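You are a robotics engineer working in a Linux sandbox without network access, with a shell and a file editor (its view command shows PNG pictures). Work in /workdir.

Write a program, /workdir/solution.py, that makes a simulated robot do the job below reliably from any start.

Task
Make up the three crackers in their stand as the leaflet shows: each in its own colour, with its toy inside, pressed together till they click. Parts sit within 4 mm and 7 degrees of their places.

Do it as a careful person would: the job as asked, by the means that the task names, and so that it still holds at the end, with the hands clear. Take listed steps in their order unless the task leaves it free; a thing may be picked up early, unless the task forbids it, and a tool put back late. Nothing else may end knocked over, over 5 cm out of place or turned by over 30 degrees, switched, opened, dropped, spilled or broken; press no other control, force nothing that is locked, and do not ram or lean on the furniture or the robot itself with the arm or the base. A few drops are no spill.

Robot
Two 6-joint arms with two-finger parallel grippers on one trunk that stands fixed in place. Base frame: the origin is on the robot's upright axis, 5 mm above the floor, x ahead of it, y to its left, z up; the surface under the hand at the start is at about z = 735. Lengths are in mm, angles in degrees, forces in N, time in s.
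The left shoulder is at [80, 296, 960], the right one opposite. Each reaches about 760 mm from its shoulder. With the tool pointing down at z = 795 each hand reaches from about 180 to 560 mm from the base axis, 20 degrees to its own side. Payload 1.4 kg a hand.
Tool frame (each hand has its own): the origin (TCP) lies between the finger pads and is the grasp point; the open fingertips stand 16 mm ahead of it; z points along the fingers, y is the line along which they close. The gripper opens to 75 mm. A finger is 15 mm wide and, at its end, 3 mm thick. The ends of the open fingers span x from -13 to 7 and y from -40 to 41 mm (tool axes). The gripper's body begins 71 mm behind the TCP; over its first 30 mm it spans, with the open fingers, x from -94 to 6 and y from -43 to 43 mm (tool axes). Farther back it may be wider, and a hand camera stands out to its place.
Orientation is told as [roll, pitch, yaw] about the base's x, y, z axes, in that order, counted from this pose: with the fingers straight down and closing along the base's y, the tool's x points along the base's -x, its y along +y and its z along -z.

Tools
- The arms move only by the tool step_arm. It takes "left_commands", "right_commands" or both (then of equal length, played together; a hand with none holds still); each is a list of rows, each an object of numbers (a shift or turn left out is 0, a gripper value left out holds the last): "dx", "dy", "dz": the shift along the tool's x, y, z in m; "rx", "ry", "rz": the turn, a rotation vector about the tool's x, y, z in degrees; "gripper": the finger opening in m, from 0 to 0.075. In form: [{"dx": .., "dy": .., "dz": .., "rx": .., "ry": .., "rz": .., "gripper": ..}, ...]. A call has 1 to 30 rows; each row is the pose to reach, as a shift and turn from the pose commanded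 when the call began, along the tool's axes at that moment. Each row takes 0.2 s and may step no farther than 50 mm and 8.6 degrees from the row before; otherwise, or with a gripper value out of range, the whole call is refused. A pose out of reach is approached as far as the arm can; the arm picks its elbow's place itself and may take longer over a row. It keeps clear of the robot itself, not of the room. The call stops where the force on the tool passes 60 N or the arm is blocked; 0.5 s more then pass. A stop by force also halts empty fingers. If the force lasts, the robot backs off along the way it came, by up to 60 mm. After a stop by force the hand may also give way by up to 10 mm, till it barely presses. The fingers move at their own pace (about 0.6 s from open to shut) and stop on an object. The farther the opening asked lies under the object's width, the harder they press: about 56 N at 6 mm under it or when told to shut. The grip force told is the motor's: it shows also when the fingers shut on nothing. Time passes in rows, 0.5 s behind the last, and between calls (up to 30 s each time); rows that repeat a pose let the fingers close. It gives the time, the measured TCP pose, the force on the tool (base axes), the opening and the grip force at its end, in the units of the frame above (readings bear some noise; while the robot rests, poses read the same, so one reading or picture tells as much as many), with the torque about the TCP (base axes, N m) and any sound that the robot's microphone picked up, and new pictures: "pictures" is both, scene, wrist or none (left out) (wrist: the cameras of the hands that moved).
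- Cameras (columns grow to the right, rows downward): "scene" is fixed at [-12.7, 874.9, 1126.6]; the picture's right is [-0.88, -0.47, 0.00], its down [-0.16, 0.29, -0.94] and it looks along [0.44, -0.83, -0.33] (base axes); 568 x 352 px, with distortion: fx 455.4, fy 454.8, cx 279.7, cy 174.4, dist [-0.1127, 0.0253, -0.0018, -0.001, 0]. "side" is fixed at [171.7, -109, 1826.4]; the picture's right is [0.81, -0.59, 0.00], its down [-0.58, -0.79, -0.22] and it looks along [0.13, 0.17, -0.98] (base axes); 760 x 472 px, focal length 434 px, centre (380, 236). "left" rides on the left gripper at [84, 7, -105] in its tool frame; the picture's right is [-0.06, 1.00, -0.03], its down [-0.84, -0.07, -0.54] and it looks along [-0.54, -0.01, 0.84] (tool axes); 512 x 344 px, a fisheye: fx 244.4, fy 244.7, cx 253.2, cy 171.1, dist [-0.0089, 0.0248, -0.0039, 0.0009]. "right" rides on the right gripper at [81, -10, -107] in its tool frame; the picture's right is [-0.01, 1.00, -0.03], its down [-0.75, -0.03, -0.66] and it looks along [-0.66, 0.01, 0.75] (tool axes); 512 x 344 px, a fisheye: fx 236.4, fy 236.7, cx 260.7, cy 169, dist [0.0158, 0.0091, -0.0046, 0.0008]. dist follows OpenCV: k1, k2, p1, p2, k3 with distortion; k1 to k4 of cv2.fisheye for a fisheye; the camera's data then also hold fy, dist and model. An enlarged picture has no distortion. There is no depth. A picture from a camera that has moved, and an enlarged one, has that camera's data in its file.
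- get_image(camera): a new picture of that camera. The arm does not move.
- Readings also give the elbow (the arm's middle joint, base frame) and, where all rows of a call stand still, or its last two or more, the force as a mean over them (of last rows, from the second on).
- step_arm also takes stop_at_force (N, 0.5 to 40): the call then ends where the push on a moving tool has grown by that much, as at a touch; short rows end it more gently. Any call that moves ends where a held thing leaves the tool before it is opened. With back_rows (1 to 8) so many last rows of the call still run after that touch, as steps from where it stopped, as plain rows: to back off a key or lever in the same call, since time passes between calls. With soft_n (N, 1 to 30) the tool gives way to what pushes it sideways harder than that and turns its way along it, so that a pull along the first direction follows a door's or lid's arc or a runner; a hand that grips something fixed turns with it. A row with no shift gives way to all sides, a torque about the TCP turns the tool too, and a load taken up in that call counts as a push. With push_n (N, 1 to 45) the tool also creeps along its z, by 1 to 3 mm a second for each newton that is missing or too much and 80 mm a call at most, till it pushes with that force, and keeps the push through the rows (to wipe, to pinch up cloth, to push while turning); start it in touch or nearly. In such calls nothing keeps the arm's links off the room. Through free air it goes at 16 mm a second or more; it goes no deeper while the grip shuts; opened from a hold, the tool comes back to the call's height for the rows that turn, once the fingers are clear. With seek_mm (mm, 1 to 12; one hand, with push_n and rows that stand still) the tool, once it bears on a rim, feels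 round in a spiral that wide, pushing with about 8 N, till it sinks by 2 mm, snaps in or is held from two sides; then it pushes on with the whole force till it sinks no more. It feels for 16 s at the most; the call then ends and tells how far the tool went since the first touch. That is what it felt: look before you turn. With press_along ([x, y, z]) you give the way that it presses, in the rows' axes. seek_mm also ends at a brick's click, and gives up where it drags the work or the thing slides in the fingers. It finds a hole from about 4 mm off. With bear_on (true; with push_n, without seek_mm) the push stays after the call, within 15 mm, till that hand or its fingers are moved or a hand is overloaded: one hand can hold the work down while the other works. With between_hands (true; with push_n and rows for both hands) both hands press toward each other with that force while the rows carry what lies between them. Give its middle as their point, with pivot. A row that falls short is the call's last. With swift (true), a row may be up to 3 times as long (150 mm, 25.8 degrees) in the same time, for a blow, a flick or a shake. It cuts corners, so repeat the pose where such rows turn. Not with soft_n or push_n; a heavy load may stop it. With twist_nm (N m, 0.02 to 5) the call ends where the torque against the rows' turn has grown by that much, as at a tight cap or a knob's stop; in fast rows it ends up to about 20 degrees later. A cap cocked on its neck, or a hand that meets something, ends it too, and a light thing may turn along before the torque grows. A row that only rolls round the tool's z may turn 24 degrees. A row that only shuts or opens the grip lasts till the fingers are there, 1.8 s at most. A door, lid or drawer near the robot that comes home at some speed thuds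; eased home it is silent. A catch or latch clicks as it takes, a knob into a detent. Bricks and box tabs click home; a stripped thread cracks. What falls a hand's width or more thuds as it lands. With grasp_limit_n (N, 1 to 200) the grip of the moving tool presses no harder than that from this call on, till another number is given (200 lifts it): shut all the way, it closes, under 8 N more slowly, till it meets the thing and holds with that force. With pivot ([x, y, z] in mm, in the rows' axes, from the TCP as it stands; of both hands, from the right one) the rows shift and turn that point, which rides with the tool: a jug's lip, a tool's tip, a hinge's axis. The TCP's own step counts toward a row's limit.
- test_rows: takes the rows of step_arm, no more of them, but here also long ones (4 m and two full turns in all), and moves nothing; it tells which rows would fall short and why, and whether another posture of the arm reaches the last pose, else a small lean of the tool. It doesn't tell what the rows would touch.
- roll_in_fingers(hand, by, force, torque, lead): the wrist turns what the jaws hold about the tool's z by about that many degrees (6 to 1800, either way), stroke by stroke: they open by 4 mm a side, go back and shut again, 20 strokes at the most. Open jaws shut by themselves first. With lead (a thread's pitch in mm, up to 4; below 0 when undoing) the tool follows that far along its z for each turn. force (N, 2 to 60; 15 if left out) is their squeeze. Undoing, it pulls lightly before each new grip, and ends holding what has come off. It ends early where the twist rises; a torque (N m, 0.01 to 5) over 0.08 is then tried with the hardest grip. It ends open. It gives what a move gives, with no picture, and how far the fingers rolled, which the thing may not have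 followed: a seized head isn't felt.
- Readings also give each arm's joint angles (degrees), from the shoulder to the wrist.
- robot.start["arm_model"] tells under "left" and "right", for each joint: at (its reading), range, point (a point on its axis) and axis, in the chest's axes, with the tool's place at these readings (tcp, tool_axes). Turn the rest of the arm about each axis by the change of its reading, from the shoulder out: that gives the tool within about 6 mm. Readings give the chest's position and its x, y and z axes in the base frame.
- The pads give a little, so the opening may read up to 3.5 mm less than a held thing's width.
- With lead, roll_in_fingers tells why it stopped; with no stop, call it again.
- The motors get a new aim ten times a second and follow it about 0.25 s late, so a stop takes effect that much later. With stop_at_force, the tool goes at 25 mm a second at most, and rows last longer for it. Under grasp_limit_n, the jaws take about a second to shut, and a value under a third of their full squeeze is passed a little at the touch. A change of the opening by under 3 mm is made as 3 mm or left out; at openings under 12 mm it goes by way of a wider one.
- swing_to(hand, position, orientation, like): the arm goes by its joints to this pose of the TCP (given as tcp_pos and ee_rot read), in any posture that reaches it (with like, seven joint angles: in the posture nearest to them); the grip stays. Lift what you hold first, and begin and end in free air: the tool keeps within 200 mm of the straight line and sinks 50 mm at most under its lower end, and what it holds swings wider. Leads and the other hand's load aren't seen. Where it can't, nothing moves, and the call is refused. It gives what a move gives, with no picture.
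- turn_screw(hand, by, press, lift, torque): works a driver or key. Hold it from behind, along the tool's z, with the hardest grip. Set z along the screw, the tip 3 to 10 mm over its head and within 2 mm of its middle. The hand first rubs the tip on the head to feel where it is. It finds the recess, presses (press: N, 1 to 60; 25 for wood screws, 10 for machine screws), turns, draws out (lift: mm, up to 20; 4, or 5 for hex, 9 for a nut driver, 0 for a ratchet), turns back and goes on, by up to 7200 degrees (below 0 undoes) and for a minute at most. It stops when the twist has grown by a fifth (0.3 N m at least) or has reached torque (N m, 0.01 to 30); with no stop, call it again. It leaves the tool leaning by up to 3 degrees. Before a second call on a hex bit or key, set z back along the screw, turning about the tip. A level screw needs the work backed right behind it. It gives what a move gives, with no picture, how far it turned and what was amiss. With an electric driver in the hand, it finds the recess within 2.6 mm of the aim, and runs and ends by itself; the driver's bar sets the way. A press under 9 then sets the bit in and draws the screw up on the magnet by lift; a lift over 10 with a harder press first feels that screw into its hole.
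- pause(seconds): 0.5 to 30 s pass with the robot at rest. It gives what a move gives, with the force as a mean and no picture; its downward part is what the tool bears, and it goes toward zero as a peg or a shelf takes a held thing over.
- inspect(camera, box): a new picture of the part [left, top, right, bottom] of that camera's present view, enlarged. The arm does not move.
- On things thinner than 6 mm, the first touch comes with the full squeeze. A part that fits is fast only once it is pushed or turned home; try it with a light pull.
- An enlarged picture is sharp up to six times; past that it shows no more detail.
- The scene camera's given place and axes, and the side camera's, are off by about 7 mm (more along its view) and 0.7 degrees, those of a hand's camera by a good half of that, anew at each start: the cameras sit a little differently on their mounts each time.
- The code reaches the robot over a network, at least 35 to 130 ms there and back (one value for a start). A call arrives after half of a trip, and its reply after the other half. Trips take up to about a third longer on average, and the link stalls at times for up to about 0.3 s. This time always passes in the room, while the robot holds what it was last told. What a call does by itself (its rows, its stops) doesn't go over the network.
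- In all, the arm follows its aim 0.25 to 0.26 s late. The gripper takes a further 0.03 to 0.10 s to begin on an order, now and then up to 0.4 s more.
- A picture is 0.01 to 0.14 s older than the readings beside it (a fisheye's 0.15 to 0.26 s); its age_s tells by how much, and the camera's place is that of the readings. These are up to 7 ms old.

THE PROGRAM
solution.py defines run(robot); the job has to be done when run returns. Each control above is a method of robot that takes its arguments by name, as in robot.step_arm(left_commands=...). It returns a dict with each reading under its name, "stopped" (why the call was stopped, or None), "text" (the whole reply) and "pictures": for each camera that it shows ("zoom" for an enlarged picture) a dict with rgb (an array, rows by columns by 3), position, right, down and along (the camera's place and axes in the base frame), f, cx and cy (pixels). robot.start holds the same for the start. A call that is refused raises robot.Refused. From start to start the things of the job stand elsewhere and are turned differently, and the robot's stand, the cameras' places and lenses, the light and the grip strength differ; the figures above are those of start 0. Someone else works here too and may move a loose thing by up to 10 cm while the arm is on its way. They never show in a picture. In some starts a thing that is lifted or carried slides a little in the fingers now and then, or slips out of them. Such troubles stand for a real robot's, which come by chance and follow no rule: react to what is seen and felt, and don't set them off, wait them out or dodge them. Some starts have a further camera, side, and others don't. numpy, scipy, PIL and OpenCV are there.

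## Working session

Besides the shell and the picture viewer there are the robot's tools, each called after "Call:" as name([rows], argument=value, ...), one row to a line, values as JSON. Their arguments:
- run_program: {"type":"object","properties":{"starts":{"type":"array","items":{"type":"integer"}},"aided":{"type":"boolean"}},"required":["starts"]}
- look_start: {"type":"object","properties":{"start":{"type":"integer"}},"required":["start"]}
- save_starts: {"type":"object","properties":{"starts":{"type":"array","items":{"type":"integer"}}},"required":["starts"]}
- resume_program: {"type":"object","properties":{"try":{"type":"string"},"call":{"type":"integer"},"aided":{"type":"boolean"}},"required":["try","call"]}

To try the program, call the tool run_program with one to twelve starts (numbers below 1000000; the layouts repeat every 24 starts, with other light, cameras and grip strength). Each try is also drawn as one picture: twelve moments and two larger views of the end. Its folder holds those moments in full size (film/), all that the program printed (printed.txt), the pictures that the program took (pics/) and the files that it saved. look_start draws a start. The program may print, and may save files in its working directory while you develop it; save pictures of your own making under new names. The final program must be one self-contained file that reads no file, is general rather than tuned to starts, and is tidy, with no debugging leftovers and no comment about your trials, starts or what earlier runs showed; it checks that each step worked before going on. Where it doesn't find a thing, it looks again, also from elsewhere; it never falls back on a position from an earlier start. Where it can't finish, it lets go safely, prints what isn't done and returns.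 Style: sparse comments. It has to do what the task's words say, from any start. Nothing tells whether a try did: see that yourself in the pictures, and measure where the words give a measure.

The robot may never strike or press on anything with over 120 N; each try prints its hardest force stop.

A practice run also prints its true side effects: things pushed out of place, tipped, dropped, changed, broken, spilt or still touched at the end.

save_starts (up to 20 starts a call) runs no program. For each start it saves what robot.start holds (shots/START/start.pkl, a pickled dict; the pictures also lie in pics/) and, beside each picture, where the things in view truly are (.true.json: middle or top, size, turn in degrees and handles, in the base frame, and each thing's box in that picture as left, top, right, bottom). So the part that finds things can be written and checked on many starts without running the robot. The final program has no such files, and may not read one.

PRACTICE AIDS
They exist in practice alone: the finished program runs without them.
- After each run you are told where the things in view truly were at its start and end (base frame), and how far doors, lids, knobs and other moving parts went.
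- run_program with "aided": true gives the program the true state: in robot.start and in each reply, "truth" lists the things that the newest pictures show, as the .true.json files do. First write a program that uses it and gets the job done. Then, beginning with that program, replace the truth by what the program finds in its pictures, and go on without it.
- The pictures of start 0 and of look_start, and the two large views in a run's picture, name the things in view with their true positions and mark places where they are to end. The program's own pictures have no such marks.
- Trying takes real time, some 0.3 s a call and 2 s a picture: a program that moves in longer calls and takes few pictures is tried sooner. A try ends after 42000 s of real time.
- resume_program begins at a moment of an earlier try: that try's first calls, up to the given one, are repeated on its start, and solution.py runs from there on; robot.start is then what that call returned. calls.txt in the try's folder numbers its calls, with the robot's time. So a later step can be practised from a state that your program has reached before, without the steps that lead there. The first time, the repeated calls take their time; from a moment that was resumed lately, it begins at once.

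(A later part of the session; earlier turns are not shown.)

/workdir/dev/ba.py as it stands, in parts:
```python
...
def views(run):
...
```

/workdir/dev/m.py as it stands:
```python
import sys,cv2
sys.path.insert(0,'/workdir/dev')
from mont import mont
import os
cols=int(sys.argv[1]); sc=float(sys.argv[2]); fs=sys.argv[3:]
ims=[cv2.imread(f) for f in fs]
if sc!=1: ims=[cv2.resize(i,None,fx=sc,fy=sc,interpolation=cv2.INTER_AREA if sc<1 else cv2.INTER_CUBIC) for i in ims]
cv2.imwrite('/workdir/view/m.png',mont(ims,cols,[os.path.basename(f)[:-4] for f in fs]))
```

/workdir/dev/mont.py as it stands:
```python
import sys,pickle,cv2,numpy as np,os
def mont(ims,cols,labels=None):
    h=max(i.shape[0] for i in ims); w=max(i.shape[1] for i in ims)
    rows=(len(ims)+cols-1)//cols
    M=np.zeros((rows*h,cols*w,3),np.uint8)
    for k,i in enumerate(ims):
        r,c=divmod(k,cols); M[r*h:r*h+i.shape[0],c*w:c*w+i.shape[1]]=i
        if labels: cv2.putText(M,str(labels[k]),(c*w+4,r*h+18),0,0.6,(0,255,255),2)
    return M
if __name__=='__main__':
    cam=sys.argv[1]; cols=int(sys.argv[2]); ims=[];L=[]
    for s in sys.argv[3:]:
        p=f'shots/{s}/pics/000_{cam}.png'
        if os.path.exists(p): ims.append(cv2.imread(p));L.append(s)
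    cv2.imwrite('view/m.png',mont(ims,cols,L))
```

Call:
run_program(starts=[0,1,2,3,5,6,7,8,9,10,11,36], aided=true)

```text
start 0: the program ran to its end; ended at 23 s after 30 calls; force stops 0; side effects: none; picture: runs/006_start0/film.png
truly, at the start (base frame, mm): cracker stand middle [549.0, 174.0, 755.0], turned -116.0 degrees; red cracker foot middle [411.0, 362.0, 780.0], turned -139.0 degrees; wooden die middle [402.0, -299.0, 747.0], turned 138.0 degrees; green cracker foot middle [352.0, 46.0, 780.0], turned 146.0 degrees; little brass bell middle [583.0, -154.0, 759.0], turned -86.0 degrees; blue cracker foot middle [441.0, 459.0, 776.0], turned 128.0 degrees; toy toadstool middle [366.0, -109.0, 759.0], turned 127.0 degrees; red cracker tube middle [366.0, 249.0, 768.0], turned -4.0 degrees; red cracker crown middle [571.0, -215.0, 768.0], turned 142.0 degrees; green cracker tube middle [349.0, 457.0, 766.0], turned 167.0 degrees; green cracker crown middle [482.0, -129.0, 768.0], turned -9.0 degrees; blue cracker tube middle [324.0, 345.0, 767.0], turned -120.0 degrees; blue cracker crown middle [347.0, -54.0, 768.0], turned 177.0 degrees; cracker board middle [463.0, 85.0, 740.0], turned -90.0 degrees; brass candle cup middle [581.0, -437.0, 761.0], turned -93.0 degrees; brass candle cup middle [579.0, -525.0, 761.0], turned -93.0 degrees
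truly, at the end (base frame, mm): cracker stand middle [549.0, 174.0, 755.0], turned -116.0 degrees; red cracker foot middle [411.0, 362.0, 780.0], turned -139.0 degrees; wooden die middle [402.0, -299.0, 747.0], turned 138.0 degrees; green cracker foot middle [352.0, 46.0, 780.0], turned 146.0 degrees; little brass bell middle [583.0, -154.0, 759.0], turned -86.0 degrees; blue cracker foot middle [441.0, 459.0, 776.0], turned 128.0 degrees; toy toadstool middle [366.0, -109.0, 759.0], turned 127.0 degrees; red cracker tube middle [366.0, 249.0, 768.0], turned -4.0 degrees; red cracker crown middle [571.0, -215.0, 768.0], turned 142.0 degrees; green cracker tube middle [349.0, 457.0, 766.0], turned 167.0 degrees; green cracker crown middle [482.0, -129.0, 768.0], turned -9.0 degrees; blue cracker tube middle [324.0, 345.0, 767.0], turned -120.0 degrees; blue cracker crown middle [347.0, -54.0, 768.0], turned 177.0 degrees; brass candle cup middle [579.0, -525.0, 761.0], turned -93.0 degrees; brass candle cup middle [581.0, -437.0, 761.0], turned -93.0 degrees; brass candle cup middle [653.0, -527.0, 761.0], turned -91.0 degrees

start 1: the program ran to its end; ended at 22 s after 30 calls; force stops 0; side effects: none; picture: runs/006_start1/film.png
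truly, at the start (base frame, mm): cracker stand middle [474.0, 64.0, 761.0], turned -118.0 degrees; red cracker foot middle [592.0, 62.0, 783.0], turned -142.0 degrees; wooden die middle [474.0, -276.0, 762.0], turned 38.0 degrees; green cracker foot middle [369.0, 146.0, 783.0], turned 99.0 degrees; little brass bell middle [501.0, -159.0, 765.0], turned -3.0 degrees; blue cracker foot middle [553.0, 300.0, 783.0], turned -69.0 degrees; toy toadstool middle [370.0, -292.0, 765.0], turned -137.0 degrees; red cracker tube middle [484.0, 332.0, 773.0], turned -174.0 degrees; red cracker crown middle [540.0, -177.0, 773.0], turned -48.0 degrees; green cracker tube middle [588.0, 379.0, 773.0], turned 133.0 degrees; green cracker crown middle [398.0, -241.0, 773.0], turned 68.0 degrees; blue cracker tube middle [518.0, 421.0, 764.0], turned -102.0 degrees; blue cracker crown middle [563.0, -251.0, 773.0], turned -26.0 degrees; cracker board middle [465.0, 37.0, 747.0], turned -96.0 degrees
truly, at the end (base frame, mm): cracker stand middle [474.0, 64.0, 761.0], turned -118.0 degrees; red cracker foot middle [592.0, 62.0, 783.0], turned -142.0 degrees; wooden die middle [474.0, -276.0, 762.0], turned 38.0 degrees; green cracker foot middle [369.0, 146.0, 783.0], turned 99.0 degrees; little brass bell middle [501.0, -159.0, 765.0], turned -3.0 degrees; blue cracker foot middle [553.0, 300.0, 783.0], turned -69.0 degrees; toy toadstool middle [370.0, -292.0, 765.0], turned -137.0 degrees; red cracker tube middle [484.0, 332.0, 773.0], turned -174.0 degrees; red cracker crown middle [540.0, -177.0, 773.0], turned -48.0 degrees; green cracker tube middle [588.0, 379.0, 773.0], turned 133.0 degrees; green cracker crown middle [398.0, -241.0, 773.0], turned 68.0 degrees;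 blue cracker tube middle [518.0, 421.0, 764.0], turned -102.0 degrees; blue cracker crown middle [563.0, -251.0, 773.0], turned -26.0 degrees; brass candle cup middle [491.0, -556.0, 760.0], turned -93.0 degrees; beeswax candle middle [497.0, -474.0, 759.0], turned -79.0 degrees; brass candle cup middle [562.0, -557.0, 768.0], turned -97.0 degrees

start 2: the program ran to its end; ended at 22 s after 29 calls; force stops 0; side effects: none; picture: runs/006_start2/film.png
truly, at the start (base frame, mm): cracker stand middle [409.0, -60.0, 761.0], turned 172.0 degrees; red cracker foot middle [392.0, 178.0, 783.0], turned 166.0 degrees; wooden die middle [370.0, -149.0, 761.0], turned -8.0 degrees; green cracker foot middle [468.0, 366.0, 783.0], turned 113.0 degrees; little brass bell middle [469.0, -344.0, 765.0], turned 102.0 degrees; blue cracker foot middle [508.0, 122.0, 783.0], turned -118.0 degrees; toy toadstool middle [329.0, -209.0, 764.0], turned 36.0 degrees; red cracker tube middle [273.0, 242.0, 772.0], turned 94.0 degrees; red cracker crown middle [352.0, -375.0, 769.0], turned -85.0 degrees; green cracker tube middle [335.0, 20.0, 772.0], turned 72.0 degrees; green cracker crown middle [435.0, -210.0, 773.0], turned 6.0 degrees; blue cracker tube middle [255.0, 159.0, 772.0], turned -6.0 degrees; blue cracker crown middle [513.0, -268.0, 773.0], turned -2.0 degrees; cracker board middle [395.0, 4.0, 747.0], turned -85.0 degrees; brass candle cup middle [462.0, -476.0, 761.0], turned -37.0 degrees
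truly, at the end (base frame, mm): cracker stand middle [409.0, -60.0, 761.0], turned 172.0 degrees; red cracker foot middle [392.0, 178.0, 783.0], turned 166.0 degrees; wooden die middle [370.0, -149.0, 761.0], turned -8.0 degrees; green cracker foot middle [468.0, 366.0, 783.0], turned 113.0 degrees; little brass bell middle [469.0, -344.0, 765.0], turned 102.0 degrees; blue cracker foot middle [508.0, 122.0, 783.0], turned -118.0 degrees; toy toadstool middle [329.0, -209.0, 764.0], turned 36.0 degrees; red cracker tube middle [273.0, 242.0, 772.0], turned 94.0 degrees; red cracker crown middle [352.0, -375.0, 769.0], turned -85.0 degrees; green cracker tube middle [335.0, 20.0, 772.0], turned 72.0 degrees; green cracker crown middle [435.0, -210.0, 773.0], turned 6.0 degrees; blue cracker tube middle [255.0, 159.0, 772.0], turned -6.0 degrees; blue cracker crown middle [513.0, -268.0, 773.0], turned -2.0 degrees; brass candle cup middle [462.0, -476.0, 761.0], turned -37.0 degrees; brass candle cup middle [524.0, -613.0, 761.0], turned -78.0 degrees; brass candle cup middle [608.0, -517.0, 767.0], turned -33.0 degrees

start 3: the program ran to its end; ended at 24 s after 29 calls; force stops 0; side effects: none; picture: runs/006_start3/film.png
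truly, at the start (base frame, mm): cracker stand middle [364.0, -49.0, 753.0], turned -168.0 degrees; red cracker foot middle [389.0, 323.0, 778.0], turned -178.0 degrees; wooden die middle [212.0, -346.0, 754.0], turned -130.0 degrees; green cracker foot middle [240.0, 255.0, 778.0], turned -180.0 degrees; little brass bell middle [442.0, -214.0, 758.0], turned -4.0 degrees; blue cracker foot middle [482.0, 87.0, 778.0], turned -60.0 degrees; toy toadstool middle [345.0, -341.0, 757.0], turned -106.0 degrees; red cracker tube middle [278.0, 76.0, 766.0], turned 132.0 degrees; red cracker crown middle [352.0, -211.0, 767.0], turned 46.0 degrees; green cracker tube middle [509.0, 290.0, 766.0], turned 19.0 degrees; green cracker crown middle [437.0, -396.0, 763.0], turned -16.0 degrees; blue cracker tube middle [379.0, 213.0, 766.0], turned 153.0 degrees; blue cracker crown middle [443.0, -296.0, 767.0], turned 64.0 degrees; cracker board middle [349.0, -7.0, 738.0], turned -95.0 degrees; cracker leaflet middle [676.0, 1.0, 867.0], turned -95.0 degrees
truly, at the end (base frame, mm): cracker stand middle [364.0, -49.0, 753.0], turned -168.0 degrees; red cracker foot middle [389.0, 323.0, 778.0], turned -178.0 degrees; wooden die middle [212.0, -346.0, 754.0], turned -130.0 degrees; green cracker foot middle [240.0, 255.0, 778.0], turned -180.0 degrees; little brass bell middle [442.0, -214.0, 758.0], turned -4.0 degrees; blue cracker foot middle [482.0, 87.0, 778.0], turned -60.0 degrees; toy toadstool middle [345.0, -341.0, 757.0], turned -106.0 degrees; red cracker tube middle [278.0, 76.0, 766.0], turned 132.0 degrees; red cracker crown middle [352.0, -211.0, 767.0], turned 46.0 degrees; green cracker tube middle [509.0, 290.0, 766.0], turned 19.0 degrees; green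 cracker crown middle [437.0, -396.0, 763.0], turned -16.0 degrees; blue cracker tube middle [379.0, 213.0, 766.0], turned 153.0 degrees; blue cracker crown middle [443.0, -296.0, 767.0], turned 64.0 degrees; brass candle cup middle [413.0, -549.0, 760.0], turned -57.0 degrees; brass candle cup middle [432.0, -607.0, 759.0], turned -121.0 degrees; beeswax candle middle [352.0, -591.0, 749.0], turned -111.0 degrees

start 5: the program ran to its end; ended at 22 s after 30 calls; force stops 0; side effects: none; picture: runs/006_start5/film.png
truly, at the start (base frame, mm): cracker stand middle [509.0, -69.0, 766.0], turned -87.0 degrees; red cracker foot middle [350.0, -106.0, 788.0], turned 9.0 degrees; wooden die middle [545.0, -312.0, 766.0], turned -154.0 degrees; green cracker foot middle [668.0, 275.0, 780.0], turned -81.0 degrees; little brass bell middle [325.0, -252.0, 770.0], turned 175.0 degrees; blue cracker foot middle [608.0, 25.0, 788.0], turned 68.0 degrees; toy toadstool middle [394.0, -279.0, 769.0], turned -125.0 degrees; red cracker tube middle [332.0, 30.0, 775.0], turned -102.0 degrees; red cracker crown middle [331.0, -422.0, 778.0], turned -86.0 degrees; green cracker tube middle [483.0, 97.0, 778.0], turned -111.0 degrees; green cracker crown middle [480.0, -288.0, 778.0], turned -170.0 degrees; blue cracker tube middle [493.0, 250.0, 778.0], turned 127.0 degrees; blue cracker crown middle [504.0, -425.0, 778.0], turned -24.0 degrees; cracker board middle [469.0, -89.0, 752.0], turned -98.0 degrees
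truly, at the end (base frame, mm): cracker stand middle [509.0, -69.0, 766.0], turned -87.0 degrees; red cracker foot middle [350.0, -106.0, 788.0], turned 9.0 degrees; wooden die middle [545.0, -312.0, 766.0], turned -154.0 degrees; green cracker foot middle [668.0, 275.0, 780.0], turned -81.0 degrees; little brass bell middle [325.0, -252.0, 770.0], turned 175.0 degrees; blue cracker foot middle [608.0, 25.0, 788.0], turned 68.0 degrees; toy toadstool middle [394.0, -279.0, 769.0], turned -125.0 degrees; red cracker tube middle [332.0, 30.0, 775.0], turned -102.0 degrees; red cracker crown middle [331.0, -422.0, 778.0], turned -86.0 degrees; green cracker tube middle [483.0, 97.0, 778.0], turned -111.0 degrees; green cracker crown middle [480.0, -288.0, 778.0], turned -170.0 degrees; blue cracker tube middle [493.0, 250.0, 778.0], turned 127.0 degrees; blue cracker crown middle [504.0, -425.0, 778.0], turned -24.0 degrees; brass candle cup middle [531.0, -578.0, 773.0], turned -112.0 degrees; brass candle cup middle [531.0, -658.0, 773.0], turned -93.0 degrees; brass candle cup middle [597.0, -581.0, 773.0], turned -107.0 degrees

start 6: the program ran to its end; ended at 22 s after 30 calls; force stops 0; side effects: none; picture: runs/006_start6/film.png
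truly, at the start (base frame, mm): cracker stand middle [483.0, 15.0, 759.0], turned -118.0 degrees; red cracker foot middle [506.0, 201.0, 783.0], turned -31.0 degrees; wooden die middle [416.0, -139.0, 759.0], turned -69.0 degrees; green cracker foot middle [306.0, 277.0, 783.0], turned -159.0 degrees; little brass bell middle [324.0, -224.0, 763.0], turned 37.0 degrees; blue cracker foot middle [521.0, 308.0, 783.0], turned 75.0 degrees; toy toadstool middle [428.0, -204.0, 763.0], turned -79.0 degrees; red cracker tube middle [333.0, 131.0, 771.0], turned -160.0 degrees; red cracker crown middle [375.0, -255.0, 772.0], turned -36.0 degrees; green cracker tube middle [352.0, 436.0, 769.0], turned 139.0 degrees; green cracker crown middle [362.0, -163.0, 772.0], turned -18.0 degrees; blue cracker tube middle [428.0, 309.0, 771.0], turned -97.0 degrees; blue cracker crown middle [448.0, -252.0, 772.0], turned -86.0 degrees; cracker board middle [393.0, 54.0, 744.0], turned -92.0 degrees; beeswax candle middle [356.0, -439.0, 750.0], turned 168.0 degrees
truly, at the end (base frame, mm): cracker stand middle [483.0, 15.0, 759.0], turned -118.0 degrees; red cracker foot middle [506.0, 201.0, 783.0], turned -31.0 degrees; wooden die middle [416.0, -139.0, 759.0], turned -69.0 degrees; green cracker foot middle [306.0, 277.0, 783.0], turned -159.0 degrees; little brass bell middle [324.0, -224.0, 763.0], turned 37.0 degrees; blue cracker foot middle [521.0, 308.0, 783.0], turned 75.0 degrees; toy toadstool middle [428.0, -204.0, 763.0], turned -79.0 degrees; red cracker tube middle [333.0, 131.0, 771.0], turned -160.0 degrees; red cracker crown middle [375.0, -255.0, 772.0], turned -36.0 degrees; green cracker tube middle [352.0, 436.0, 769.0], turned 139.0 degrees; green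 cracker crown middle [362.0, -163.0, 772.0], turned -18.0 degrees; blue cracker tube middle [428.0, 309.0, 771.0], turned -97.0 degrees; blue cracker crown middle [448.0, -252.0, 772.0], turned -86.0 degrees; brass candle cup middle [505.0, -555.0, 765.0], turned -95.0 degrees; beeswax candle middle [356.0, -439.0, 750.0], turned 168.0 degrees; brass candle cup middle [512.0, -466.0, 765.0], turned -96.0 degrees

start 7: the program ran to its end; ended at 21 s after 29 calls; force stops 0; side effects: none; picture: runs/006_start7/film.png
truly, at the start (base frame, mm): cracker stand middle [452.0, 134.0, 756.0], turned -103.0 degrees; red cracker foot middle [437.0, -184.0, 778.0], turned -163.0 degrees; wooden die middle [383.0, -66.0, 757.0], turned 58.0 degrees; green cracker foot middle [286.0, 291.0, 778.0], turned -5.0 degrees; little brass bell middle [461.0, -95.0, 760.0], turned 169.0 degrees; blue cracker foot middle [281.0, 120.0, 778.0], turned -167.0 degrees; toy toadstool middle [370.0, -132.0, 760.0], turned 96.0 degrees; red cracker tube middle [245.0, 427.0, 768.0], turned -34.0 degrees; red cracker crown middle [476.0, 360.0, 768.0], turned -53.0 degrees; green cracker tube middle [318.0, 149.0, 768.0], turned -166.0 degrees; green cracker crown middle [408.0, 506.0, 768.0], turned -127.0 degrees; blue cracker tube middle [484.0, -25.0, 768.0], turned 137.0 degrees; blue cracker crown middle [550.0, -140.0, 768.0], turned 4.0 degrees; cracker board middle [401.0, 152.0, 742.0], turned -83.0 degrees; brass candle cup middle [607.0, -374.0, 762.0], turned -82.0 degrees; brass candle cup middle [639.0, -471.0, 762.0], turned -113.0 degrees
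truly, at the end (base frame, mm): cracker stand middle [452.0, 134.0, 756.0], turned -103.0 degrees; red cracker foot middle [437.0, -184.0, 778.0], turned -163.0 degrees; wooden die middle [383.0, -66.0, 757.0], turned 58.0 degrees; green cracker foot middle [286.0, 291.0, 778.0], turned -5.0 degrees; little brass bell middle [461.0, -95.0, 760.0], turned 169.0 degrees; blue cracker foot middle [281.0, 120.0, 778.0], turned -167.0 degrees; toy toadstool middle [370.0, -132.0, 760.0], turned 96.0 degrees; red cracker tube middle [245.0, 427.0, 768.0], turned -34.0 degrees; red cracker crown middle [476.0, 360.0, 768.0], turned -53.0 degrees; green cracker tube middle [318.0, 149.0, 768.0], turned -166.0 degrees; green cracker crown middle [408.0, 506.0, 768.0], turned -127.0 degrees; blue cracker tube middle [484.0, -25.0, 768.0], turned 137.0 degrees; blue cracker crown middle [550.0, -140.0, 768.0], turned 4.0 degrees; brass candle cup middle [639.0, -471.0, 762.0], turned -113.0 degrees; brass candle cup middle [607.0, -374.0, 762.0], turned -82.0 degrees; brass candle cup middle [676.0, -364.0, 762.0], turned -81.0 degrees

start 8: the program ran to its end; ended at 23 s after 30 calls; force stops 0; side effects: none; picture: runs/006_start8/film.png
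truly, at the start (base frame, mm): cracker stand middle [438.0, 139.0, 750.0], turned 79.0 degrees; red cracker foot middle [586.0, 203.0, 770.0], turned 178.0 degrees; wooden die middle [369.0, -80.0, 751.0], turned -64.0 degrees; green cracker foot middle [287.0, 456.0, 774.0], turned 142.0 degrees; little brass bell middle [567.0, -134.0, 754.0], turned 76.0 degrees; blue cracker foot middle [514.0, 64.0, 774.0], turned -92.0 degrees; toy toadstool middle [355.0, -239.0, 754.0], turned -135.0 degrees; red cracker tube middle [499.0, 468.0, 762.0], turned -44.0 degrees; red cracker crown middle [422.0, -228.0, 763.0], turned 140.0 degrees; green cracker tube middle [406.0, 335.0, 762.0], turned -164.0 degrees; green cracker crown middle [439.0, -109.0, 763.0], turned 18.0 degrees; blue cracker tube middle [295.0, 386.0, 762.0], turned 137.0 degrees; blue cracker crown middle [522.0, -220.0, 763.0], turned -2.0 degrees; cracker board middle [422.0, 117.0, 736.0], turned -84.0 degrees
truly, at the end (base frame, mm): cracker stand middle [438.0, 139.0, 750.0], turned 79.0 degrees; red cracker foot middle [586.0, 203.0, 770.0], turned 178.0 degrees; wooden die middle [369.0, -80.0, 751.0], turned -64.0 degrees; green cracker foot middle [287.0, 456.0, 774.0], turned 142.0 degrees; little brass bell middle [567.0, -134.0, 754.0], turned 76.0 degrees; blue cracker foot middle [514.0, 64.0, 774.0], turned -92.0 degrees; toy toadstool middle [355.0, -239.0, 754.0], turned -135.0 degrees; red cracker tube middle [499.0, 468.0, 762.0], turned -44.0 degrees; red cracker crown middle [422.0, -228.0, 763.0], turned 140.0 degrees; green cracker tube middle [406.0, 335.0, 762.0], turned -164.0 degrees; green cracker crown middle [439.0, -109.0, 763.0], turned 18.0 degrees; blue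 cracker tube middle [295.0, 386.0, 762.0], turned 137.0 degrees; blue cracker crown middle [522.0, -220.0, 763.0], turned -2.0 degrees; brass candle cup middle [613.0, -475.0, 756.0], turned -87.0 degrees; brass candle cup middle [605.0, -388.0, 756.0], turned -86.0 degrees; brass candle cup middle [688.0, -470.0, 756.0], turned -86.0 degrees

start 9: the program ran to its end; ended at 22 s after 30 calls; force stops 0; side effects: none; picture: runs/006_start9/film.png
truly, at the start (base frame, mm): cracker stand middle [441.0, 65.0, 761.0], turned -81.0 degrees; red cracker foot middle [368.0, 231.0, 785.0], turned 129.0 degrees; wooden die middle [399.0, -110.0, 761.0], turned 174.0 degrees; green cracker foot middle [296.0, 273.0, 785.0], turned -113.0 degrees; little brass bell middle [442.0, -154.0, 765.0], turned 125.0 degrees; blue cracker foot middle [319.0, 76.0, 785.0], turned 162.0 degrees; toy toadstool middle [607.0, -288.0, 754.0], turned 13.0 degrees; red cracker tube middle [437.0, 349.0, 773.0], turned 26.0 degrees; red cracker crown middle [354.0, -184.0, 774.0], turned -61.0 degrees; green cracker tube middle [463.0, 233.0, 773.0], turned -82.0 degrees; green cracker crown middle [568.0, -167.0, 774.0], turned -1.0 degrees; blue cracker tube middle [322.0, 154.0, 773.0], turned -54.0 degrees; blue cracker crown middle [550.0, -308.0, 769.0], turned -132.0 degrees; cracker board middle [417.0, 59.0, 746.0], turned -79.0 degrees; cracker leaflet middle [726.0, 75.0, 874.0], turned -85.0 degrees
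truly, at the end (base frame, mm): cracker stand middle [441.0, 65.0, 761.0], turned -81.0 degrees; red cracker foot middle [368.0, 231.0, 785.0], turned 129.0 degrees; wooden die middle [399.0, -110.0, 761.0], turned 174.0 degrees; green cracker foot middle [296.0, 273.0, 785.0], turned -113.0 degrees; little brass bell middle [442.0, -154.0, 765.0], turned 125.0 degrees; blue cracker foot middle [319.0, 76.0, 785.0], turned 162.0 degrees; toy toadstool middle [607.0, -288.0, 754.0], turned 13.0 degrees; red cracker tube middle [437.0, 349.0, 773.0], turned 26.0 degrees; red cracker crown middle [354.0, -184.0, 774.0], turned -61.0 degrees; green cracker tube middle [463.0, 233.0, 773.0], turned -82.0 degrees; green cracker crown middle [568.0, -167.0, 774.0], turned -1.0 degrees; blue cracker tube middle [322.0, 154.0, 773.0], turned -54.0 degrees; blue cracker crown middle [550.0, -308.0, 769.0], turned -132.0 degrees; brass candle cup middle [627.0, -437.0, 768.0], turned -98.0 degrees; brass candle cup middle [683.0, -480.0, 768.0], turned -92.0 degrees; brass candle cup middle [733.0, -530.0, 768.0], turned -62.0 degrees

start 10: the program ran to its end; ended at 21 s after 30 calls; force stops 0; side effects: none; picture: runs/006_start10/film.png
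truly, at the start (base frame, mm): cracker stand middle [399.0, -66.0, 763.0], turned -88.0 degrees; red cracker foot middle [356.0, 187.0, 788.0], turned -9.0 degrees; wooden die middle [408.0, -379.0, 764.0], turned 175.0 degrees; green cracker foot middle [307.0, 267.0, 788.0], turned -132.0 degrees; little brass bell middle [351.0, -231.0, 767.0], turned 179.0 degrees; blue cracker foot middle [246.0, -125.0, 788.0], turned -135.0 degrees; toy toadstool middle [409.0, -282.0, 767.0], turned 97.0 degrees; red cracker tube middle [261.0, 85.0, 776.0], turned 157.0 degrees; red cracker crown middle [244.0, -262.0, 776.0], turned 75.0 degrees; green cracker tube middle [538.0, 232.0, 776.0], turned -176.0 degrees; green cracker crown middle [301.0, -376.0, 776.0], turned -67.0 degrees; blue cracker tube middle [457.0, 242.0, 776.0], turned 167.0 degrees; blue cracker crown middle [310.0, -303.0, 776.0], turned -109.0 degrees; cracker board middle [364.0, -44.0, 748.0], turned -102.0 degrees; cracker leaflet middle [696.0, -90.0, 876.0], turned -107.0 degrees
truly, at the end (base frame, mm): cracker stand middle [399.0, -66.0, 763.0], turned -88.0 degrees; red cracker foot middle [356.0, 187.0, 788.0], turned -9.0 degrees; wooden die middle [408.0, -379.0, 764.0], turned 175.0 degrees; green cracker foot middle [307.0, 267.0, 788.0], turned -132.0 degrees; little brass bell middle [351.0, -231.0, 767.0], turned 179.0 degrees; blue cracker foot middle [246.0, -125.0, 788.0], turned -135.0 degrees; toy toadstool middle [409.0, -282.0, 767.0], turned 97.0 degrees; red cracker tube middle [261.0, 85.0, 776.0], turned 157.0 degrees; red cracker crown middle [244.0, -262.0, 776.0], turned 75.0 degrees; green cracker tube middle [538.0, 232.0, 776.0], turned -176.0 degrees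; green cracker crown middle [301.0, -376.0, 776.0], turned -67.0 degrees; blue cracker tube middle [457.0, 242.0, 776.0], turned 167.0 degrees; blue cracker crown middle [310.0, -303.0, 776.0], turned -109.0 degrees; brass candle cup middle [395.0, -558.0, 768.0], turned -102.0 degrees; brass candle cup middle [464.0, -572.0, 768.0], turned -101.0 degrees; brass candle cup middle [377.0, -643.0, 768.0], turned -102.0 degrees

start 11: the program ran to its end; ended at 24 s after 29 calls; force stops 0; side effects: none; picture: runs/006_start11/film.png
truly, at the start (base frame, mm): cracker stand middle [429.0, -110.0, 766.0], turned -49.0 degrees; red cracker foot middle [543.0, 72.0, 789.0], turned -16.0 degrees; wooden die middle [276.0, -483.0, 758.0], turned -162.0 degrees; green cracker foot middle [279.0, -169.0, 789.0], turned -39.0 degrees; little brass bell middle [327.0, -287.0, 770.0], turned 115.0 degrees; blue cracker foot middle [370.0, 112.0, 789.0], turned 178.0 degrees; toy toadstool middle [289.0, -371.0, 769.0], turned -167.0 degrees; red cracker tube middle [571.0, 193.0, 778.0], turned 94.0 degrees; red cracker crown middle [411.0, -388.0, 778.0], turned 156.0 degrees; green cracker tube middle [459.0, 155.0, 778.0], turned -149.0 degrees; green cracker crown middle [189.0, -400.0, 775.0], turned -125.0 degrees; blue cracker tube middle [469.0, 240.0, 769.0], turned 76.0 degrees; blue cracker crown middle [416.0, -527.0, 772.0], turned -38.0 degrees; cracker board middle [396.0, -125.0, 752.0], turned -103.0 degrees; brass candle cup middle [291.0, -683.0, 764.0], turned -49.0 degrees; brass candle cup middle [453.0, -679.0, 772.0], turned -70.0 degrees
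truly, at the end (base frame, mm): cracker stand middle [429.0, -110.0, 766.0], turned -49.0 degrees; red cracker foot middle [543.0, 72.0, 789.0], turned -16.0 degrees; wooden die middle [276.0, -483.0, 758.0], turned -162.0 degrees; green cracker foot middle [279.0, -169.0, 789.0], turned -39.0 degrees; little brass bell middle [327.0, -287.0, 770.0], turned 115.0 degrees; blue cracker foot middle [370.0, 112.0, 789.0], turned 178.0 degrees; toy toadstool middle [289.0, -371.0, 769.0], turned -167.0 degrees; red cracker tube middle [571.0, 193.0, 778.0], turned 94.0 degrees; red cracker crown middle [411.0, -388.0, 778.0], turned 156.0 degrees; green cracker tube middle [459.0, 155.0, 778.0], turned -149.0 degrees; green cracker crown middle [189.0, -400.0, 775.0], turned -125.0 degrees; blue cracker tube middle [469.0, 240.0, 769.0], turned 76.0 degrees; blue cracker crown middle [416.0, -527.0, 772.0], turned -38.0 degrees; brass candle cup middle [453.0, -679.0, 772.0], turned -70.0 degrees; brass candle cup middle [291.0, -683.0, 764.0], turned -49.0 degrees; beeswax candle middle [605.0, -634.0, 802.0], turned -129.0 degrees

start 36: the program ran to its end; ended at 22 s after 28 calls; force stops 0; side effects: none; picture: runs/006_start36/film.png
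truly, at the start (base frame, mm): cracker stand middle [379.0, -127.0, 754.0], turned -136.0 degrees; red cracker foot middle [473.0, 87.0, 778.0], turned -62.0 degrees; wooden die middle [203.0, -369.0, 754.0], turned 115.0 degrees; green cracker foot middle [280.0, -426.0, 778.0], turned -64.0 degrees; little brass bell middle [407.0, -360.0, 758.0], turned 110.0 degrees; blue cracker foot middle [358.0, 120.0, 778.0], turned 31.0 degrees; toy toadstool middle [195.0, -469.0, 757.0], turned -152.0 degrees; red cracker tube middle [704.0, 67.0, 758.0], turned -27.0 degrees; red cracker crown middle [294.0, -514.0, 763.0], turned -46.0 degrees; green cracker tube middle [334.0, 193.0, 766.0], turned -180.0 degrees; green cracker crown middle [384.0, 62.0, 778.0], turned 9.0 degrees; blue cracker tube middle [420.0, 245.0, 758.0], turned 85.0 degrees; blue cracker crown middle [277.0, -336.0, 767.0], turned -94.0 degrees; cracker board middle [362.0, -143.0, 739.0], turned -101.0 degrees; cracker leaflet middle [595.0, -285.0, 868.0], turned -103.0 degrees; brass candle cup middle [381.0, -687.0, 759.0], turned -98.0 degrees
truly, at the end (base frame, mm): cracker stand middle [379.0, -127.0, 754.0], turned -136.0 degrees; red cracker foot middle [473.0, 87.0, 778.0], turned -62.0 degrees; wooden die middle [203.0, -369.0, 754.0], turned 115.0 degrees; green cracker foot middle [280.0, -426.0, 778.0], turned -64.0 degrees; little brass bell middle [407.0, -360.0, 758.0], turned 110.0 degrees; blue cracker foot middle [358.0, 120.0, 778.0], turned 31.0 degrees; toy toadstool middle [195.0, -469.0, 757.0], turned -152.0 degrees; red cracker tube middle [704.0, 67.0, 758.0], turned -27.0 degrees; red cracker crown middle [294.0, -514.0, 763.0], turned -46.0 degrees;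 green cracker tube middle [334.0, 193.0, 766.0], turned -180.0 degrees; green cracker crown middle [384.0, 62.0, 778.0], turned 9.0 degrees; blue cracker tube middle [420.0, 245.0, 758.0], turned 85.0 degrees; blue cracker crown middle [277.0, -336.0, 767.0], turned -94.0 degrees; brass candle cup middle [381.0, -687.0, 759.0], turned -98.0 degrees; beeswax candle middle [550.0, -660.0, 787.0], turned -88.0 degrees; brass candle cup middle [449.0, -698.0, 759.0], turned -97.0 degrees
```

```bash
cd /workdir/dev; ls -la --time-style=full-iso ../runs/006_start*/log.pkl | awk '{print $7,$9}' | sort | head -12; python3 - <<'E'
from ba import *
from mont import mont
S=[0, 1, 2, 3, 5, 6, 7, 8, 9, 10, 11, 36]
ims=[];ref=cv2.imread('../runs/003_start4/leaf.png')
H0=cv2.getPerspectiveTransform(np.float32([[79,101],[681,33],[661,383],[180,442]]),np.float32([[0,0],[840,0],[840,594],[0,594]]))
ref=cv2.warpPerspective(ref,H0,(840,594));cv2.imwrite('leafref.png',ref);sift=cv2.SIFT_create();k0,d0=sift.detectAndCompute(ref,None)
for s in S:
    V=views(f'006_start{s}');best=None
    for v in V:
        im=v['c']['rgb'][:,:,::-1].copy();k,d=sift.detectAndCompute(im,None)
        if d is None or len(d)<10:continue
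        m=[a for a,b in cv2.BFMatcher().knnMatch(d,d0,k=2) if a.distance<.75*b.distance]
        if len(m)<8:continue
        H,ok=cv2.findHomography(np.float32([k[a.queryIdx].pt for a in m]),np.float32([k0[a.trainIdx].pt for a in m]),cv2.RANSAC,4)
        if best is None or ok.sum()>best[0]:best=ok.sum(),cv2.warpPerspective(im,H,(840,594))
    ims.append(best[1][50:330,410:660])
cv2.imwrite('../view/m.png',mont(ims,6,S))
E
```

```text
23:53:08.894909342 ../runs/006_start3/log.pkl
23:53:10.602909423 ../runs/006_start1/log.pkl
23:53:15.222909644 ../runs/006_start0/log.pkl
23:53:22.406909988 ../runs/006_start9/log.pkl
23:53:49.998911307 ../runs/006_start10/log.pkl
23:54:03.578911956 ../runs/006_start7/log.pkl
23:54:05.382912042 ../runs/006_start11/log.pkl
23:54:21.558912815 ../runs/006_start5/log.pkl
23:54:26.806913066 ../runs/006_start8/log.pkl
23:54:33.458913384 ../runs/006_start2/log.pkl
23:54:40.642913728 ../runs/006_start6/log.pkl
23:55:00.570914680 ../runs/006_start36/log.pkl
```

View /workdir/view/m.png

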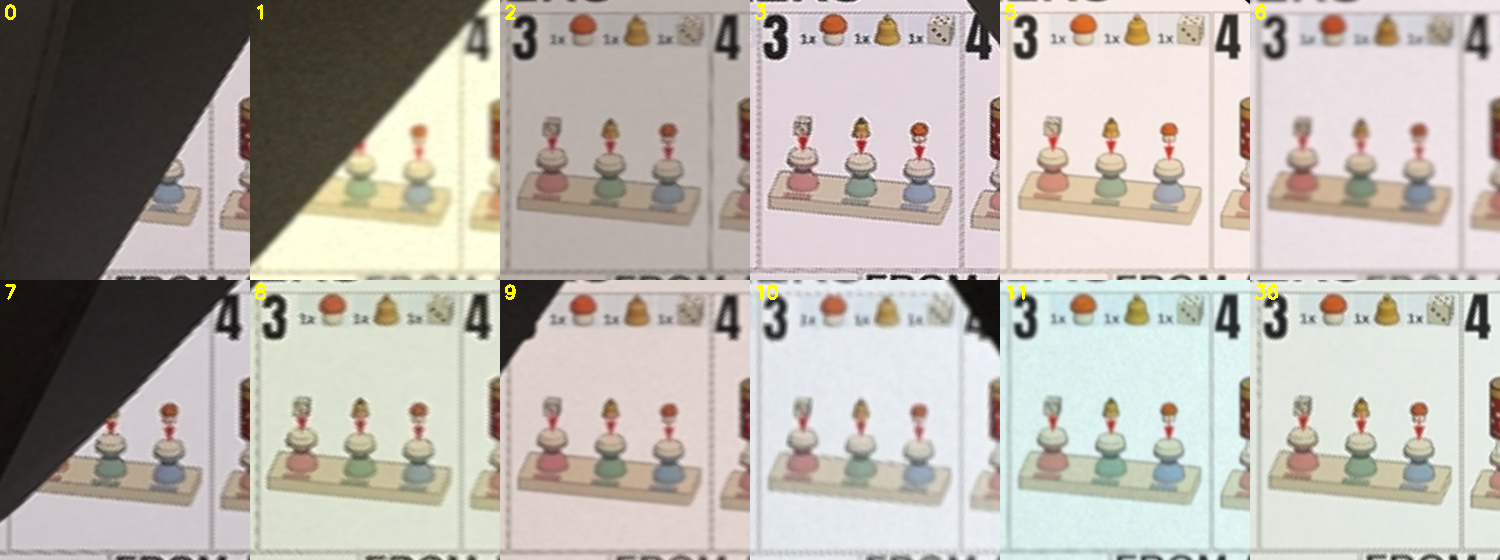

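```bash
cd /workdir/dev
python3 - <<'E'
from ba import *
from mont import mont
S=[0, 1, 2, 3, 5, 6, 7, 8, 9, 10, 11, 36]
ims=[];L=[]
for s in S:
    V=[v for v in views(f'006_start{s}') if v['box']==[90,0,430,228]]
    for i in (8,9):ims.append(cv2.resize(V[i]['c']['rgb'][:440,:,::-1],None,fx=.65,fy=.65,interpolation=cv2.INTER_AREA));L.append(f'{s}{V[i]["h"][0]}')
cv2.imwrite('../view/m.png',mont(ims,6,L))
E
```

```text
(no output)
```

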